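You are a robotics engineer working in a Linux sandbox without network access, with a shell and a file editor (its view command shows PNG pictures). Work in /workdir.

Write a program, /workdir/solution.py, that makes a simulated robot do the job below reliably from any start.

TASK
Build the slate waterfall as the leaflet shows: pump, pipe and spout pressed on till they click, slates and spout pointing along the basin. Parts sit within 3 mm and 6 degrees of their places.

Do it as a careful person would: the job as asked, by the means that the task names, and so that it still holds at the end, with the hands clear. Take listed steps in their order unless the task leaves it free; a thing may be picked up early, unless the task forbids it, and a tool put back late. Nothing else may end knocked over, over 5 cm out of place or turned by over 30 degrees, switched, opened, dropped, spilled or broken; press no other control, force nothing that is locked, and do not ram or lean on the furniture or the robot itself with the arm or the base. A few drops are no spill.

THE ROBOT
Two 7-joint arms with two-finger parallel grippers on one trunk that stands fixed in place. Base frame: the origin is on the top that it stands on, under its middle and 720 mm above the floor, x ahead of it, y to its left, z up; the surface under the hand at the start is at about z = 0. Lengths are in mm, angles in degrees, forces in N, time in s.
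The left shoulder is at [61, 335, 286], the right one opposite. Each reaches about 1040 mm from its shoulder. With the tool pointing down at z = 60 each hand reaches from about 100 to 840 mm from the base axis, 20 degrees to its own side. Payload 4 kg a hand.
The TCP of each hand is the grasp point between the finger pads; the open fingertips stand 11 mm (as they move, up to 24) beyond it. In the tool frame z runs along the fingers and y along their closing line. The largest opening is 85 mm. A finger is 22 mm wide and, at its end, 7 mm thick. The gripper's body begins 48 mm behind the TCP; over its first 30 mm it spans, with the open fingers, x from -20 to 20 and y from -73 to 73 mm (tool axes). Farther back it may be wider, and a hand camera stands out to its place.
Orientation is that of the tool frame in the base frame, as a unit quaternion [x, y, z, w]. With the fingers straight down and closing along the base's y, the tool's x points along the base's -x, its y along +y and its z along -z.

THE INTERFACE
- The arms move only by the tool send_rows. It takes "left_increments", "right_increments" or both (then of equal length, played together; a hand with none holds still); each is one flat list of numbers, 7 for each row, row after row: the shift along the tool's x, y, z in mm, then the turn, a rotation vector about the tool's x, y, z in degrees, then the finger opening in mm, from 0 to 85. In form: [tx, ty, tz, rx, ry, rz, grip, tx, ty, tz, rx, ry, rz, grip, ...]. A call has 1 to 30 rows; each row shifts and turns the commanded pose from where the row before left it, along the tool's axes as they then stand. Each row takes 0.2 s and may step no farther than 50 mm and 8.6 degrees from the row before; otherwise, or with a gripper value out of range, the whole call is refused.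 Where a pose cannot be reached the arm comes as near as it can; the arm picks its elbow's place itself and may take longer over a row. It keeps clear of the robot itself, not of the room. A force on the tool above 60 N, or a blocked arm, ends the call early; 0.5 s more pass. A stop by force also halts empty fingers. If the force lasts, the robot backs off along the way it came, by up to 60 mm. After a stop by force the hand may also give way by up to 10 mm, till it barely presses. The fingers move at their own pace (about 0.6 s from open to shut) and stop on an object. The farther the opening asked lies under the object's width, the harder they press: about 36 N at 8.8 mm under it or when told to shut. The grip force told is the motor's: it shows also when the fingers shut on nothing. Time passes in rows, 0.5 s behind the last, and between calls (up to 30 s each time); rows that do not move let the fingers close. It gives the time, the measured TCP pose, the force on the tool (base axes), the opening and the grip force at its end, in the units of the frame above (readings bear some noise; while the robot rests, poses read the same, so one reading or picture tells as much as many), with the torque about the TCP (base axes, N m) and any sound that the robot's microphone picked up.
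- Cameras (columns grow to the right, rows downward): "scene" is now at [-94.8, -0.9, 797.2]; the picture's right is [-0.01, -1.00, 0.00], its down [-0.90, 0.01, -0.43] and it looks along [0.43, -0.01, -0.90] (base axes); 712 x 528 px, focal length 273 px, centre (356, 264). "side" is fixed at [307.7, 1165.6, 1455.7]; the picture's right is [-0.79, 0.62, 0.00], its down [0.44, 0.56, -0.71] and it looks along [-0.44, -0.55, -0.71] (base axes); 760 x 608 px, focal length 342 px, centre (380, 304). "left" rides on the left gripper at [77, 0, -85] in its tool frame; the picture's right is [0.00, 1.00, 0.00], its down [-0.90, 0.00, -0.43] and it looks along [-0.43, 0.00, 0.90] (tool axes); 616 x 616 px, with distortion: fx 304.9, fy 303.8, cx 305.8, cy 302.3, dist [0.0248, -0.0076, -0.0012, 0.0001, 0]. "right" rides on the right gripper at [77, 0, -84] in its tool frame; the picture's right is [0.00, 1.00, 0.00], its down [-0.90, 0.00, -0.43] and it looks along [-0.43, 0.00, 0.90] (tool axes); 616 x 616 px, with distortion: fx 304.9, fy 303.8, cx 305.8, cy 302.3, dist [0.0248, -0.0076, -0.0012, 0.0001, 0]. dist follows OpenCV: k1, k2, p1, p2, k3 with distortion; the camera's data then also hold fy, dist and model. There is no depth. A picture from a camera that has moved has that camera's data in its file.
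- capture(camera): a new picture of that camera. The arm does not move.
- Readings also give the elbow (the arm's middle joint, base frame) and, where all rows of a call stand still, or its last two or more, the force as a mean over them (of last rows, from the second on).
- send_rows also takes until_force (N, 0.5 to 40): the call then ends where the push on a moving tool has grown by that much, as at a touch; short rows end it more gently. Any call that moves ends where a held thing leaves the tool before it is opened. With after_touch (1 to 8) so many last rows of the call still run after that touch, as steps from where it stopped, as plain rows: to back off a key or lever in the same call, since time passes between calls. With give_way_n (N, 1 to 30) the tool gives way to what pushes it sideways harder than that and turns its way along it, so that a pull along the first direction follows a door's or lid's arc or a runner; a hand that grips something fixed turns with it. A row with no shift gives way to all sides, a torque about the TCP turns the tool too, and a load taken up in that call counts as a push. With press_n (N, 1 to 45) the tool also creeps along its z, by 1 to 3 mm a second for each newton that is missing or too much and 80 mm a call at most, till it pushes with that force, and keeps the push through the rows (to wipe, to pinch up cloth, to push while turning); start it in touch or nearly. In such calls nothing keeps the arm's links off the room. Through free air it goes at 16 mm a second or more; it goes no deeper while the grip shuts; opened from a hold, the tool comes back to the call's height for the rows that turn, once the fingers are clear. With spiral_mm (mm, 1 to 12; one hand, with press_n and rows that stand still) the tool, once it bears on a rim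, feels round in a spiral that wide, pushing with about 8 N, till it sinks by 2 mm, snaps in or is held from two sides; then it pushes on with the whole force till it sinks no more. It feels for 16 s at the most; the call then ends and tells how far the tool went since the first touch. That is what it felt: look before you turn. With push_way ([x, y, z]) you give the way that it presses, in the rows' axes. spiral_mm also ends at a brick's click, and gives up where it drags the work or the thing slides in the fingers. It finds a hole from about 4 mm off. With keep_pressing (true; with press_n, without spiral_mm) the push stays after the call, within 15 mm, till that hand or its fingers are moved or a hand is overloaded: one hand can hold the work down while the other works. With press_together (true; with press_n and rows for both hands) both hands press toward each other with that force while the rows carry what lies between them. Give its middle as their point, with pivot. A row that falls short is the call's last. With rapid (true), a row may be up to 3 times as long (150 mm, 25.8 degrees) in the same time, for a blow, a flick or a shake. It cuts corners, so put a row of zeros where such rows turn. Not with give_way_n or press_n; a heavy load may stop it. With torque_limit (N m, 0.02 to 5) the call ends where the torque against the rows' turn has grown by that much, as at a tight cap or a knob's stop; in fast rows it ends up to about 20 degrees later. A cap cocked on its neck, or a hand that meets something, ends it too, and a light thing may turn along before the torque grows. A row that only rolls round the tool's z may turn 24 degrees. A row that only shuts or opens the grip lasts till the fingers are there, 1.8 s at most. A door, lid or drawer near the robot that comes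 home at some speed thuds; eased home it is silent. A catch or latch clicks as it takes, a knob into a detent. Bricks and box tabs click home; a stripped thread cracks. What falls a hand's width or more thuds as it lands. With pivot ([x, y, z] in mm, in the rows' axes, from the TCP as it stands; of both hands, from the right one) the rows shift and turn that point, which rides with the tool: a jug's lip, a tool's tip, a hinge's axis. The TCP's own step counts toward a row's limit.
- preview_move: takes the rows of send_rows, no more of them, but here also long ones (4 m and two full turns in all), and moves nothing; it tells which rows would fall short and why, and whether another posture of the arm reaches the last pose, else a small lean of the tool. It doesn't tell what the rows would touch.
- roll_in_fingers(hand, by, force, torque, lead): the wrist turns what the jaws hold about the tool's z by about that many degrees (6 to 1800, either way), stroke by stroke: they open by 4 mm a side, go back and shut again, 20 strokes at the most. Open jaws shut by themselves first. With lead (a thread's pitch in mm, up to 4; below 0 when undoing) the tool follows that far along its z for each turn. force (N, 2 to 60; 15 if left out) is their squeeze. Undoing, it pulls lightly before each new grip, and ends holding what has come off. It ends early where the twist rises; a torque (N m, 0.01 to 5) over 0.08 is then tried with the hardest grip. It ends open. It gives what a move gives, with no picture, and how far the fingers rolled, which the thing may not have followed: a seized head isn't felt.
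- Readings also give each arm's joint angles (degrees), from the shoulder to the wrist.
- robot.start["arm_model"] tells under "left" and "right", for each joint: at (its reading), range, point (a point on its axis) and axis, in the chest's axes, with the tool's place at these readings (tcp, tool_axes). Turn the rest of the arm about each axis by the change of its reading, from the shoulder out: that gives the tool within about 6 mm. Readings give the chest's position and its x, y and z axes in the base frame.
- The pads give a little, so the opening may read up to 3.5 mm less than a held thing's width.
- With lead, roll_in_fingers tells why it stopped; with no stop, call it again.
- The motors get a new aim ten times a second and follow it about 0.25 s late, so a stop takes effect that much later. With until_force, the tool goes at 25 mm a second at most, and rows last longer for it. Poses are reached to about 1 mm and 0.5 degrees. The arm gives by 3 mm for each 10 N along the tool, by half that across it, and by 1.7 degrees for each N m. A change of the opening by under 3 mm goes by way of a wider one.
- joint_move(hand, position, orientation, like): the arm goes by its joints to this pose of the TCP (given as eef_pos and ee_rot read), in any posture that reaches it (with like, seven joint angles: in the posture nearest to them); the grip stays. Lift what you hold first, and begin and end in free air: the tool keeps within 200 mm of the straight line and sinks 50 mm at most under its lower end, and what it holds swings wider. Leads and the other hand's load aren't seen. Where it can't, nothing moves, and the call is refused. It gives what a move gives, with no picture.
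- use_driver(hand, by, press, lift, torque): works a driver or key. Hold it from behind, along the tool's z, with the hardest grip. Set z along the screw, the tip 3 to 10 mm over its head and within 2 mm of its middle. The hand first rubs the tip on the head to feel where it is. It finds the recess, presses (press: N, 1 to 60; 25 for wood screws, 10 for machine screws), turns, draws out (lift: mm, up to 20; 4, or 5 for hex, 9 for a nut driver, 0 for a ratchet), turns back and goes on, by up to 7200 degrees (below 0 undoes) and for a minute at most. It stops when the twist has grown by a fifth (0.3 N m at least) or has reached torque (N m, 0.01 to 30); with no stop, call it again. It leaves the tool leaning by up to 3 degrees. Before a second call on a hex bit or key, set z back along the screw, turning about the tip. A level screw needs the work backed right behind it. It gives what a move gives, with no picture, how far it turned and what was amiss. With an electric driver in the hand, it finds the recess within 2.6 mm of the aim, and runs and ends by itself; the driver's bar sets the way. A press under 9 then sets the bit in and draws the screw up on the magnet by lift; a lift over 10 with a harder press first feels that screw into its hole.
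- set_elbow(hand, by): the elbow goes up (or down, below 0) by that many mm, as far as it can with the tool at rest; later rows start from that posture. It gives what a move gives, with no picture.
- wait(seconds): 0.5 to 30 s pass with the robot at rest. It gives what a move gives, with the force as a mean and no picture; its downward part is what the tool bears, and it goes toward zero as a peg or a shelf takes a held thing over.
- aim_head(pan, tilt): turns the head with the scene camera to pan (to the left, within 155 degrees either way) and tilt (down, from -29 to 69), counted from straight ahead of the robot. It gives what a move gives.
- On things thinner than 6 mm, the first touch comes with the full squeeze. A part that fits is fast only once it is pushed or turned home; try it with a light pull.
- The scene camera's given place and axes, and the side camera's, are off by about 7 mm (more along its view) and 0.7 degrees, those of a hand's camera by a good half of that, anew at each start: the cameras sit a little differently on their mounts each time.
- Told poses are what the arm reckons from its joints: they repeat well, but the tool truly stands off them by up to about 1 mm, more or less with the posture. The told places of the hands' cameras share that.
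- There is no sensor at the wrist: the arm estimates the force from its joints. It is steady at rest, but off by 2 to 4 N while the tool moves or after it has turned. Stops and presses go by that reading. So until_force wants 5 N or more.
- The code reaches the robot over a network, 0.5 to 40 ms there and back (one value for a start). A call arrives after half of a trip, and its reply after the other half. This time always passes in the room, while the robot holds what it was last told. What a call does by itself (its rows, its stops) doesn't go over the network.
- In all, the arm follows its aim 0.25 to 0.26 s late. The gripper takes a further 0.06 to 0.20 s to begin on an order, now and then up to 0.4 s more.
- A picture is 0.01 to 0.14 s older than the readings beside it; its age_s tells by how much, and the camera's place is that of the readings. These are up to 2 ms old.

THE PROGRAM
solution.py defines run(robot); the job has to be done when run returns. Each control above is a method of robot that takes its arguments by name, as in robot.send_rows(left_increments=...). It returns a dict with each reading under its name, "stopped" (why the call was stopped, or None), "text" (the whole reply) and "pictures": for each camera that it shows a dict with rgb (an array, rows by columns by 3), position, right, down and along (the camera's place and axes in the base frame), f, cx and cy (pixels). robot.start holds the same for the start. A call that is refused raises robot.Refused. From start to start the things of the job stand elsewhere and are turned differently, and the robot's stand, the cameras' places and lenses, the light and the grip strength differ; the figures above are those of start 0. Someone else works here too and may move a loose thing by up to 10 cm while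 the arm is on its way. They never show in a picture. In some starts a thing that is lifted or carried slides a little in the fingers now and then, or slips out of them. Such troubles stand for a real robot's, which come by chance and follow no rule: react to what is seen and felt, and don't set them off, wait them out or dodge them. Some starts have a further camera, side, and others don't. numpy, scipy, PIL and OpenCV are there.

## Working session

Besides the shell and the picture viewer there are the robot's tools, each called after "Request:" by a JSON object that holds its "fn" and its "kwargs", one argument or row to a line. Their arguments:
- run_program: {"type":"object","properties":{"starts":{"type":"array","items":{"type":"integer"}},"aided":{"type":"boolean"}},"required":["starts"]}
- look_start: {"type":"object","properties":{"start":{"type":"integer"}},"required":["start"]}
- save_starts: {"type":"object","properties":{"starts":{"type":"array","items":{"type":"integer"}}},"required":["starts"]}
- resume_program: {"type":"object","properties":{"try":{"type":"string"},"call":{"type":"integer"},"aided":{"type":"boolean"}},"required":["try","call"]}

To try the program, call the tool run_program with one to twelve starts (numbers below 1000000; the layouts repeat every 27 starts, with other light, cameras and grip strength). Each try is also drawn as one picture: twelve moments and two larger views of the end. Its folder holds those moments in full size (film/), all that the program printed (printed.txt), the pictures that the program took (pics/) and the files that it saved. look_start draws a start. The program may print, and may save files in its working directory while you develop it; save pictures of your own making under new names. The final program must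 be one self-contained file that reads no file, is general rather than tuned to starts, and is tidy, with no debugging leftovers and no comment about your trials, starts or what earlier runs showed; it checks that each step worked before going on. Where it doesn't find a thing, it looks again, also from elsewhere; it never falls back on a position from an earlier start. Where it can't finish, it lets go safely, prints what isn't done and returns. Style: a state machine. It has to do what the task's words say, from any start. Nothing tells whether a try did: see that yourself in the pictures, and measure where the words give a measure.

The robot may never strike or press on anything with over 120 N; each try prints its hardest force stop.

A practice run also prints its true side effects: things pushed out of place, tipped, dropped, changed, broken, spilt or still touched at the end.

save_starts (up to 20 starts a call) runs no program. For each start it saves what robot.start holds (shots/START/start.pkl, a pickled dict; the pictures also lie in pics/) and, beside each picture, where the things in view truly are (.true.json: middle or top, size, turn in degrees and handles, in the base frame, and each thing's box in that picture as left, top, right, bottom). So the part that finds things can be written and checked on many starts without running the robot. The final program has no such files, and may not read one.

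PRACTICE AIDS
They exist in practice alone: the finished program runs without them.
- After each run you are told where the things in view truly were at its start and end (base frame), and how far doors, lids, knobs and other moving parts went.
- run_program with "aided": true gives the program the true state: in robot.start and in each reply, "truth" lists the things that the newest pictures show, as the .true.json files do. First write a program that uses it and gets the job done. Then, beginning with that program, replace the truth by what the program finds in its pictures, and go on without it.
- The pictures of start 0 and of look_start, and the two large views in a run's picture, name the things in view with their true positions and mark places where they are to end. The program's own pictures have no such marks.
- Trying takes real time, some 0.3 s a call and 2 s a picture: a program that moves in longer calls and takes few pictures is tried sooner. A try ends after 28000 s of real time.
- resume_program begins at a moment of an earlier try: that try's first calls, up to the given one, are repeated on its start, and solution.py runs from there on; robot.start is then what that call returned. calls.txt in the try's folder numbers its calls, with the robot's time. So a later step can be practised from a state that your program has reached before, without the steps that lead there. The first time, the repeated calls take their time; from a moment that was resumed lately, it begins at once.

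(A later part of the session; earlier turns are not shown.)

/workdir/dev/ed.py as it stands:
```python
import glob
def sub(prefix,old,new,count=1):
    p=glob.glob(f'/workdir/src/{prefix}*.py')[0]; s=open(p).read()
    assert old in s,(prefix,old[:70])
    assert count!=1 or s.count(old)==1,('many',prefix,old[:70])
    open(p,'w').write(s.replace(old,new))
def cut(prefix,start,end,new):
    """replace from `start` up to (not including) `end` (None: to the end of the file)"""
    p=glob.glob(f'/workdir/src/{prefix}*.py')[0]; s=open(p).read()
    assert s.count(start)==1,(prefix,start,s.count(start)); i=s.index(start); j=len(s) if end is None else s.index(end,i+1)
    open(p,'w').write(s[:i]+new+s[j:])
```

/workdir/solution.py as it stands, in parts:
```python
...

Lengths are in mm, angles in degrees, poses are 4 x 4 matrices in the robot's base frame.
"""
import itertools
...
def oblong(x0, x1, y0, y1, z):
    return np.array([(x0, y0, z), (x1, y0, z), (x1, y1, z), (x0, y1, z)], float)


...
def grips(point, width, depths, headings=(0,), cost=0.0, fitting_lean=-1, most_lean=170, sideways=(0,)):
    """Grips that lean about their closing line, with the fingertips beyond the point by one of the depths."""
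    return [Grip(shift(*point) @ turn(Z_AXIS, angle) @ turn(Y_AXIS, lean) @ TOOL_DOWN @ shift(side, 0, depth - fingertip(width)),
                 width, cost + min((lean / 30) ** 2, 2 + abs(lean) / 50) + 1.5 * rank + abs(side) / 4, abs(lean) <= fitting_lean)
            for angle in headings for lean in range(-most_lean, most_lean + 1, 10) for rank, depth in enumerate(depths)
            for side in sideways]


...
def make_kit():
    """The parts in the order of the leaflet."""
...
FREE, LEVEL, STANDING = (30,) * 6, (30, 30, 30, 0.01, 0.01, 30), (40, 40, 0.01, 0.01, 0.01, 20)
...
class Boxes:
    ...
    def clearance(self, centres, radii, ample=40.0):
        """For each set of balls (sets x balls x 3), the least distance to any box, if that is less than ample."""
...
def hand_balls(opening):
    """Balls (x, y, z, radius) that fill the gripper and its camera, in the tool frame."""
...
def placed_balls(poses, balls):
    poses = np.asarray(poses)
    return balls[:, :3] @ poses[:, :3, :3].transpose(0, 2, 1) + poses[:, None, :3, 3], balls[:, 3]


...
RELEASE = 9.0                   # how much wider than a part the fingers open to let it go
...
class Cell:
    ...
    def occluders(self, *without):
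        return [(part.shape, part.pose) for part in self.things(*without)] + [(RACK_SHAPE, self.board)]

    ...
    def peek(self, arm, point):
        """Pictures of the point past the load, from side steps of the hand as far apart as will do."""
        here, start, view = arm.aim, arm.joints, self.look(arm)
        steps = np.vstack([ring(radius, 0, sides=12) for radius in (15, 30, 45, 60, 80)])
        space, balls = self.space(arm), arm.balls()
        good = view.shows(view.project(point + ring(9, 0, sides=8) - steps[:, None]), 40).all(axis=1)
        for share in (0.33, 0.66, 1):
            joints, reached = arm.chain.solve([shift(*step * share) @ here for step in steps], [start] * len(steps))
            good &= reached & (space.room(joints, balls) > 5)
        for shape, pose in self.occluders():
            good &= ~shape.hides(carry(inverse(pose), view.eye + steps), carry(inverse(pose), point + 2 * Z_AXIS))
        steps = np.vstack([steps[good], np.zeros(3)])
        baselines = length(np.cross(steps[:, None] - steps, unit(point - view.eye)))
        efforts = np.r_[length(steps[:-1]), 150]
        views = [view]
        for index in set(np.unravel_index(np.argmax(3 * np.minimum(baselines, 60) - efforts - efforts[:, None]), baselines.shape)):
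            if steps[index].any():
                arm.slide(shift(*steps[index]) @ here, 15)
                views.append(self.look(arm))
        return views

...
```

```bash
cd /workdir; cat src/10_geom.py src/20_shapes.py; sed -n '1,/def fingertip/p' src/40_kin.py; cat src/*.py > /tmp/sol.py; python3 -m pyflakes /tmp/sol.py 2>&1 | head; awk 'length>132' /tmp/sol.py | wc -l; python3 - <<'E'
import ast,re,collections
src=open('/tmp/sol.py').read(); t=ast.parse(src); cnt=collections.Counter(re.findall(r'\w+',src))
names={n.name for n in ast.walk(t) if isinstance(n,(ast.FunctionDef,ast.ClassDef))}|{n.id for n in ast.walk(t) if isinstance(n,ast.Name) and isinstance(n.ctx,ast.Store)}|{n.attr for n in ast.walk(t) if isinstance(n,ast.Attribute) and isinstance(n.ctx,ast.Store)}
print([n for n in names if cnt[n]==1])
E
```

```text
# ---------------------------------------------------------------- poses

def shift(x=0.0, y=0.0, z=0.0):
    pose = np.eye(4)
    pose[:3, 3] = x, y, z
    return pose


def turn(axis, degrees):
    pose = np.eye(4)
    pose[:3, :3] = cv2.Rodrigues(unit(axis) * np.radians(degrees))[0]
    return pose


def twist(step):
    """The pose made of a shift and a rotation vector (degrees), six numbers in all."""
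    pose = shift(*step[:3])
    pose[:3, :3] = cv2.Rodrigues(np.radians(np.asarray(step[3:6], float)))[0]
    return pose


def turn_vector(pose):
    return np.degrees(Rotation.from_matrix(pose[:3, :3]).as_rotvec())


def inverse(pose):
    return np.linalg.inv(pose)


def carry(pose, points):
    return np.asarray(points, float) @ pose[:3, :3].T + pose[:3, 3]


def unit(vector):
    vector = np.asarray(vector, float)
    return vector / np.maximum(np.linalg.norm(vector, axis=-1, keepdims=True), 1e-12)


def length(vector):
    return np.linalg.norm(vector, axis=-1)


def angle_between(a, b):
    return float(np.degrees(np.arccos(np.clip(unit(a) @ unit(b), -1, 1))))


def heading(vector):
    return float(np.degrees(np.arctan2(vector[1], vector[0])))


def wrap(degrees, period=360.0):
    return (degrees + period / 2) % period - period / 2


def gap(a, b):
    """Distance and angle between two poses."""
    return float(length(a[:3, 3] - b[:3, 3])), float(length(turn_vector(inverse(a) @ b)))


def between(a, b, share):
    pose = a @ twist(np.r_[0, 0, 0, turn_vector(inverse(a) @ b) * share])
    pose[:3, 3] = a[:3, 3] + share * (b[:3, 3] - a[:3, 3])
    return pose


def swing(a, b):
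    """The shortest turn that takes direction a to direction b."""
    axis = np.cross(a, b)
    return turn(axis, angle_between(a, b)) if length(axis) > 1e-9 else np.eye(4)


def about(point, rotation):
    return shift(*point) @ rotation @ shift(*-np.asarray(point, float))


def tilt(pose):
    return angle_between(pose[:3, 2], Z_AXIS)


def levelled(pose, pivot=(0, 0, 0)):
    return about(carry(pose, pivot), swing(pose[:3, 2], Z_AXIS)) @ pose


TOOL_DOWN = np.diag([-1.0, 1.0, -1.0, 1.0])


# ---------------------------------------------------------------- shapes

def ring(radius, z, x=0.0, y=0.0, sides=32):
    angles = np.linspace(0, 2 * np.pi, sides, endpoint=False)
    return np.c_[x + radius * np.cos(angles), y + radius * np.sin(angles), np.full(sides, float(z))]


def oblong(x0, x1, y0, y1, z):
    return np.array([(x0, y0, z), (x1, y0, z), (x1, y1, z), (x0, y1, z)], float)


def block(x0, x1, y0, y1, z0, z1, bevel=0.0):
    insets = bevel * (1 - np.eye(3))
    return np.array([corner for dx, dy, dz in insets
                     for corner in itertools.product((x0 + dx, x1 - dx), (y0 + dy, y1 - dy), (z0 + dz, z1 - dz))])


def lathe(*profile):
    return np.vstack([ring(radius, z) for radius, z in profile])


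def rod(start, end, radius):
    span = np.subtract(end, start)
    return carry(shift(*start) @ swing(Z_AXIS, span), lathe((radius, 0), (radius, length(span))))


def sphere_points(count):
    z, angle = np.linspace(-1, 1, count + 2)[1:-1], np.arange(count) * np.pi * (3 - np.sqrt(5))
    return np.c_[np.sqrt(1 - z * z) * np.cos(angle), np.sqrt(1 - z * z) * np.sin(angle), z]


SIGHT_LINES = sphere_points(240)
OUTLINE, CREASE, MARK = range(3)


class Shape:
    """Convex solids with holes and dark marks, and the points along their edges that a camera can see.

    Each edge point lies between two faces. It is on the outline where just one of them faces the camera;
    creases and the borders of marks also show where both do. `sharp` tells which points are worth measuring.
    """

    def __init__(self, solids, holes=(), marks=(), spacing=2.0, creases_above=np.inf, sharp=lambda x, y, z: z == z):
        self.solids = [(np.asarray(corners, float), colour) for corners, colour in solids]
        self.colours = np.array([colour for _, colour in solids])
        self.corners = np.vstack([corners for corners, _ in self.solids])
        self.middle = (self.corners.min(axis=0) + self.corners.max(axis=0)) / 2
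        self.radius = float(length(self.corners - self.middle).max())
        hulls = [ConvexHull(corners) for corners, _ in self.solids]
        self.planes = [np.unique(hull.equations.round(5), axis=0) for hull in hulls]
        edges = [edge for index, hull in enumerate(hulls) for edge in self.hull_edges(hull, index, creases_above)]
        for loop, face, kind in [(loop, face, OUTLINE) for loop, face in holes] + [(m, Z_AXIS, MARK) for m in marks]:
            for a, b in zip(loop, np.roll(loop, -1, axis=0)):
                inward = unit(np.cross(Z_AXIS, b - a))
                edges.append((a, b, face, face if kind == MARK else inward, inward, kind, 0))
        rows = []
        for a, b, first, second, outward, kind, solid in edges:
            count = max(1, round(length(b - a) / spacing))
            rows += [(*(a + (b - a) * (i + 0.5) / count), *unit(b - a), *first, *second, *outward, kind, solid,
                      length(b - a) / count) for i in range(count)]
        rows = np.array(rows)
        buried = np.zeros(len(rows), bool)
        for index, planes in enumerate(self.planes):
            depth = (rows[:, :3] @ planes[:, :3].T + planes[:, 3]).max(axis=1)
            buried |= (depth < 0.05) & (rows[:, 16] != index) & (rows[:, 15] != MARK)
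        rows = rows[~buried]
        self.points, self.tangents, self.first, self.second, self.outward = np.split(rows[:, :15], 5, axis=1)
        self.kinds, self.solid_of, self.spans = rows[:, 15].astype(int), rows[:, 16].astype(int), rows[:, 17]
        self.sharp = sharp(*self.points.T)

    @staticmethod
    def hull_edges(hull, index, creases_above):
        normals = hull.equations[:, :3]
        for face, neighbours in enumerate(hull.neighbors):
            for opposite, other in enumerate(neighbours):
                bend = normals[face] @ normals[other]
                if other > face and bend < 1 - 1e-6:
                    a, b = hull.points[np.delete(hull.simplices[face], opposite)]
                    kind = CREASE if bend < 0.5 and min(a[2], b[2]) > creases_above else OUTLINE
                    yield a, b, normals[face], normals[other], unit(normals[face] + normals[other]), kind, index

    def hides(self, points, eye, grown=0.0, colours=None):
        """Which of the points (in the shape's frame) the solids, or those of the points' colours, hide from the eye."""
        hidden = np.zeros(len(points), bool)
        for planes, colour in zip(self.planes, self.colours):
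            here = points @ planes[:, :3].T + planes[:, 3] - grown
            there = planes[:, :3] @ eye + planes[:, 3] - grown
            crossing = here / np.where(np.abs(here - there) < 1e-9, 1e-9, here - there)
            enters = np.where(here > 0, np.where(there > 0, 2.0, crossing), 0.0).max(axis=1)
            leaves = np.where((here <= 0) & (there > 0), crossing, 1.0).min(axis=1)
            hidden |= (enters < leaves) & (True if colours is None else colours == colour)
        return hidden

    def seen_from(self, eye):
        """Indices of the edge points that show from the eye, and which of them are on the outline."""
        sight = eye - self.points
        first, second = (np.sum(sight * normals, axis=1) > 0 for normals in (self.first, self.second))
        index = np.flatnonzero((first != second) | (first & (self.kinds != OUTLINE)))
        index = index[~self.hides(self.points[index], eye, -0.05)]
        return index, (first != second)[index]

    @cached_property
    def outlines(self):
        """For each of SIGHT_LINES: points spread over the outline, the directions out of it, and their solids."""
        indices, directions = [], []
        for sight in SIGHT_LINES:
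            eye = self.middle + 300 * sight
            index, outline = self.seen_from(eye)
            index = index[outline]
            across = np.cross(self.tangents[index], unit(eye - self.points[index]))
            across *= np.sign(np.sum(across * self.outward[index], axis=1))[:, None]
            open_ = ~self.hides(2 * (self.points[index] + 3 * unit(across)) - eye, eye, 0, self.colours[self.solid_of[index]])
            reach = np.cumsum(self.spans[index] * length(across) * open_)
            chosen = np.searchsorted(reach, (np.arange(40) + 0.5) / 40 * reach[-1])
            indices.append(index[chosen])
            directions.append(unit(across[chosen]))
        return self.points[indices], np.array(directions), self.solid_of[indices]


# ---------------------------------------------------------------- kinematics and clearance

class Chain:
    """The kinematics of one arm; every method works on many postures at once."""

    def __init__(self, model, chest):
        self.at = np.array(model["at"], float)
        self.low, self.high = np.array(model["range"], float).T + [[3.0], [-3.0]]
        self.points = carry(chest, model["point"])
        self.axes = unit(np.array(model["axis"]) @ chest[:3, :3].T)
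        self.cross = np.array([np.cross(np.eye(3), axis) for axis in self.axes])
        self.tool = shift(*carry(chest, model["tcp"]))
        axes = chest[:3, :3] @ np.array(model["tool_axes"]).T
        self.tool[:3, :3] = Rotation.from_matrix(axes).as_matrix()
        self.shoulder = self.points[1]

    def forward(self, joints):
        """Tool poses, joint points and joint axes."""
        angles = np.radians(np.atleast_2d(joints) - self.at)
        count = len(angles)
        rotation, offset = np.tile(np.eye(3), (count, 1, 1)), np.zeros((count, 3))
        points, axes = np.empty((count, 7, 3)), np.empty((count, 7, 3))
        for i, cross in enumerate(self.cross):
            points[:, i] = rotation @ self.points[i] + offset
            axes[:, i] = rotation @ self.axes[i]
            angle = angles[:, i, None, None]
            rotation = rotation @ (np.eye(3) + np.sin(angle) * cross + (1 - np.cos(angle)) * (cross @ cross))
            offset = points[:, i] - rotation @ self.points[i]
        tools = np.tile(np.eye(4), (count, 1, 1))
        tools[:, :3, :3], tools[:, :3, 3] = rotation, offset
        return tools @ self.tool, points, axes

    def places(self, joints):
        return self.forward(joints)[0][:, :3, 3]

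    def solve(self, targets, seeds, elbow_turn=None, rounds=30):
        """Joint angles for the target poses, and which of them were reached."""
        targets, joints = np.asarray(targets), np.array(seeds, float)
        lever = 300.0
        for round_ in range(rounds + 1):
            tools, points, axes = self.forward(joints)
            miss = Rotation.from_matrix(targets[:, :3, :3] @ tools[:, :3, :3].transpose(0, 2, 1)).as_rotvec()
            error = np.c_[(targets[:, :3, 3] - tools[:, :3, 3]) / lever, miss]
            size = length(error)
            if round_ == rounds or (elbow_turn is None and size.max() < 1e-4):
                return joints, size < 2e-3
            columns = np.concatenate([np.cross(axes, tools[:, None, :3, 3] - points) / lever, axes], axis=2)
            pull = np.zeros_like(joints)
            if elbow_turn is not None:
                pull[:, 2] = np.radians(np.clip(elbow_turn - joints[:, 2], -15, 15)) * (round_ < rounds - 5)
            error = error * np.minimum(1, 0.6 / np.maximum(size, 1e-9))[:, None]
            error -= np.einsum("njk,nj->nk", columns, pull)
            damping = (1e-4 + 0.03 * np.minimum(size, 1))[:, None, None] * np.eye(6)
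            step = columns @ np.linalg.solve(columns.transpose(0, 2, 1) @ columns + damping, error[..., None])
            joints = np.clip(joints + np.degrees(step[..., 0] + pull), self.low, self.high)

    def postures(self, targets, elbow_turn=0.0, bend=60.0):
        """Elbow-up postures for the target poses, and which of them were reached."""
        targets = np.asarray(targets)
        seeds = np.tile([0.0, 25.0, elbow_turn, 100.0, 0.0, bend, 0.0], (len(targets), 1))
        wrist = targets[:, :3, 3] - targets[:, :3, 2] * length(self.points[5] - self.tool[:3, 3]) - self.shoulder
        seeds[:, 0] = np.degrees(np.arctan2(wrist[:, 1], wrist[:, 0])) * np.sign(self.axes[0, 2])
        tools, _, axes = self.forward(seeds)
        rest = Rotation.from_matrix(targets[:, :3, :3] @ tools[:, :3, :3].transpose(0, 2, 1)).as_quat()
        seeds[:, 6] = wrap(2 * np.degrees(np.arctan2(np.sum(rest[:, :3] * axes[:, 6], axis=1), rest[:, 3])))
        return self.solve(targets, np.clip(seeds, self.low, self.high), elbow_turn)


class Boxes:
    """Obstacles, each a pose with its lowest and highest corner, and perhaps a padding all round."""

    def __init__(self, boxes):
        self.into = np.float32([inverse(pose @ shift(*(np.add(low, high) / 2))) for pose, low, high, *_ in boxes])
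        self.half = np.float32([np.subtract(high, low) / 2 for _, low, high, *_ in boxes])
        self.padding = np.float32([sum(box[3:]) for box in boxes])

    def distances(self, points, which):
        into = self.into[which]
        x, y, z = (np.abs(into[:, :3, :3] @ points.T + into[:, :3, 3:]) - self.half[which, :, None]).swapaxes(0, 1)
        outside = np.sqrt(np.maximum(x, 0) ** 2 + np.maximum(y, 0) ** 2 + np.maximum(z, 0) ** 2)
        return outside + np.minimum(np.maximum(np.maximum(x, y), z), 0) - self.padding[which, None]

    def clearance(self, centres, radii, ample=40.0):
        """For each set of balls (sets x balls x 3), the least distance to any box, if that is less than ample."""
        sets = centres.reshape(-1, *centres.shape[-2:]).astype(np.float32)
        middles = (sets.min(axis=1) + sets.max(axis=1)) / 2
        bounds = (length(sets - middles[:, None]) + radii).max(axis=1)
        near = self.distances(middles, slice(None)) < bounds + ample
        least = np.full(len(sets), float(ample))
        for box in np.flatnonzero(near.any(axis=1)):
            distances = self.distances(sets[near[box]].reshape(-1, 3), [box]).reshape(-1, sets.shape[1])
            least[near[box]] = np.minimum(least[near[box]], (distances - radii).min(axis=1))
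        return least.reshape(centres.shape[:-2])


def top_of(boxes, points):
    """The height of the highest of the upright boxes under or over each point."""
    top = np.full(points.shape[:-1], -1000.0)
    for pose, low, high in boxes:
        local = carry(inverse(pose), points)[..., :2]
        within = np.all((local >= low[:2]) & (local <= high[:2]), axis=-1)
        top[within] = np.maximum(top[within], pose[2, 3] + high[2])
    return top


def fingertip(opening):
python3.13: No module named pyflakes
5
['choose', 'find_bench', 'press', 'wind_up', 'survey', 'locate', 'shove', 'clear_view', 'find_basin', 'release', 'set_down', 'drag', 'press_again', 'recover', 'verify', 'review']
```

```bash
cd /workdir; awk 'length>130 {print FILENAME": "FNR": "length": "$0}' src/*.py
```

```text
src/25_parts.py: 57: 132:         return sorted((grip for grip in self.grips if boxes.clearance(*placed_balls([grip.tool], hand_balls(grip.width + 10))) > 0),
src/25_parts.py: 183: 131:              + grips((27, 0, 20), 8, (7, 4), (0, 180), 3, most_lean=60) + grips((14, 0, 15), 50, (8,), (-90, 90), 4, most_lean=30))
src/25_parts.py: 195: 133:     boxes = [((-size, -size, low), (size, size, high)) for size, low, high in ((14, 0, 25), (18, 25, 40), (14, 40, 78), (6, 78, 91))]
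src/25_parts.py: 196: 133:     holds = grips((0, 0, 33), 39, (7, 4), fitting_lean=70, most_lean=120) + grips((0, 0, 5), 29, (7, 3), cost=2, sideways=(-6, 0, 6))
src/40_kin.py: 135: 138:     return finger + [piece * [1, -1, 1] for piece in finger] + [np.vstack([oblong(-15, 15, -22, 22, -48), oblong(-32, 32, -35, 35, -84)])]
src/70_cell.py: 180: 131:         for index in set(np.unravel_index(np.argmax(3 * np.minimum(baselines, 60) - efforts - efforts[:, None]), baselines.shape)):
src/70_cell.py: 252: 132:             return fit_edges(self.basin.shape, pose, views, reaches, self.occluders(self.basin), spread=(30, 30, 1, 0.01, 0.01, 30))
src/70_cell.py: 266: 134:             fit = fit_edges(basin.shape, basin.pose, [view], (5, 3, 2, 2), self.occluders(basin), spread=(1.5, 1.5, 1, 0.1, 0.1, 0.3))
src/80_machine.py: 85: 135:         cell.board = max(fit_edges(BOARD_SHAPE, cell.board @ shift(x), views, (30, 20, 12, 6, 3, 2), cell.occluders(), spread=STANDING)
```

```bash
cd /workdir/dev; python3 - <<'E'
from ed import *
cut('25','        return sorted((grip for grip in self.grips','\n    @cached_property\n    def box_corners','''        clear = [grip for grip in self.grips if boxes.clearance(*placed_balls([grip.tool], hand_balls(grip.width + 10))) > 0]
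        return sorted(clear, key=lambda grip: grip.cost)
''')
sub('25',', 3, most_lean=60) + grips((14, 0, 15)',', 3, most_lean=60)\n             + grips((14, 0, 15)')
sub('25','(size, size, high)) for size','(size, size, high))\n             for size')
sub('25','    holds = grips((0, 0, 33), 39, (7, 4), fitting_lean=70, most_lean=120) + grips((0, 0, 5), 29, (7, 3), cost=2, sideways=(-6, 0, 6))','    holds = (grips((0, 0, 33), 39, (7, 4), fitting_lean=70, most_lean=120)\n             + grips((0, 0, 5), 29, (7, 3), cost=2, sideways=(-6, 0, 6)))')
sub('40','    return finger + [piece * [1, -1, 1] for piece in finger] + [np.vstack([oblong(-15, 15, -22, 22, -48), oblong(-32, 32, -35, 35, -84)])]','    palm = np.vstack([oblong(-15, 15, -22, 22, -48), oblong(-32, 32, -35, 35, -84)])\n    return finger + [piece * [1, -1, 1] for piece in finger] + [palm]')
sub('70','''        views = [view]
        for index in set(np.unravel_index(np.argmax(3 * np.minimum(baselines, 60) - efforts - efforts[:, None]), baselines.shape)):''','''        merits = 3 * np.minimum(baselines, 60) - efforts - efforts[:, None]
        views = [view]
        for index in set(np.unravel_index(np.argmax(merits), merits.shape)):''')
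sub('70','self.occluders(self.basin), spread=(30, 30, 1, 0.01, 0.01, 30))','self.occluders(self.basin),\n                             spread=(30, 30, 1, 0.01, 0.01, 30))')
sub('70','self.occluders(basin), spread=(1.5','self.occluders(basin),\n                            spread=(1.5')
sub('80','''cell.occluders(), spread=STANDING)
                         for x in (0, -40, 40)).pose''','''cell.occluders(),
                                   spread=STANDING) for x in (0, -40, 40)).pose''')
sub('00','''
Lengths are in mm''','''
The state machine is `Builder`, at the end of the file. It finds the board and the basin, calibrates the hand cameras
on the basin, and then takes each part of the leaflet through LOCATE, PLAN, PICK, CARRY, AIM, LOWER, PRESS, RELEASE
and VERIFY. A step that does not work out leads to RECOVER.

Lengths are in mm''')
E
cd ..; cat src/*.py > solution.py; python3 -c "
import solution; k=solution.make_kit(); print(len(k))"; rm -rf __pycache__; cp solution.py /workdir/dev/final_v1.py; md5sum solution.py
```

```text
10
7c11879ed9d0849f37c67fabb68b7542  solution.py
```

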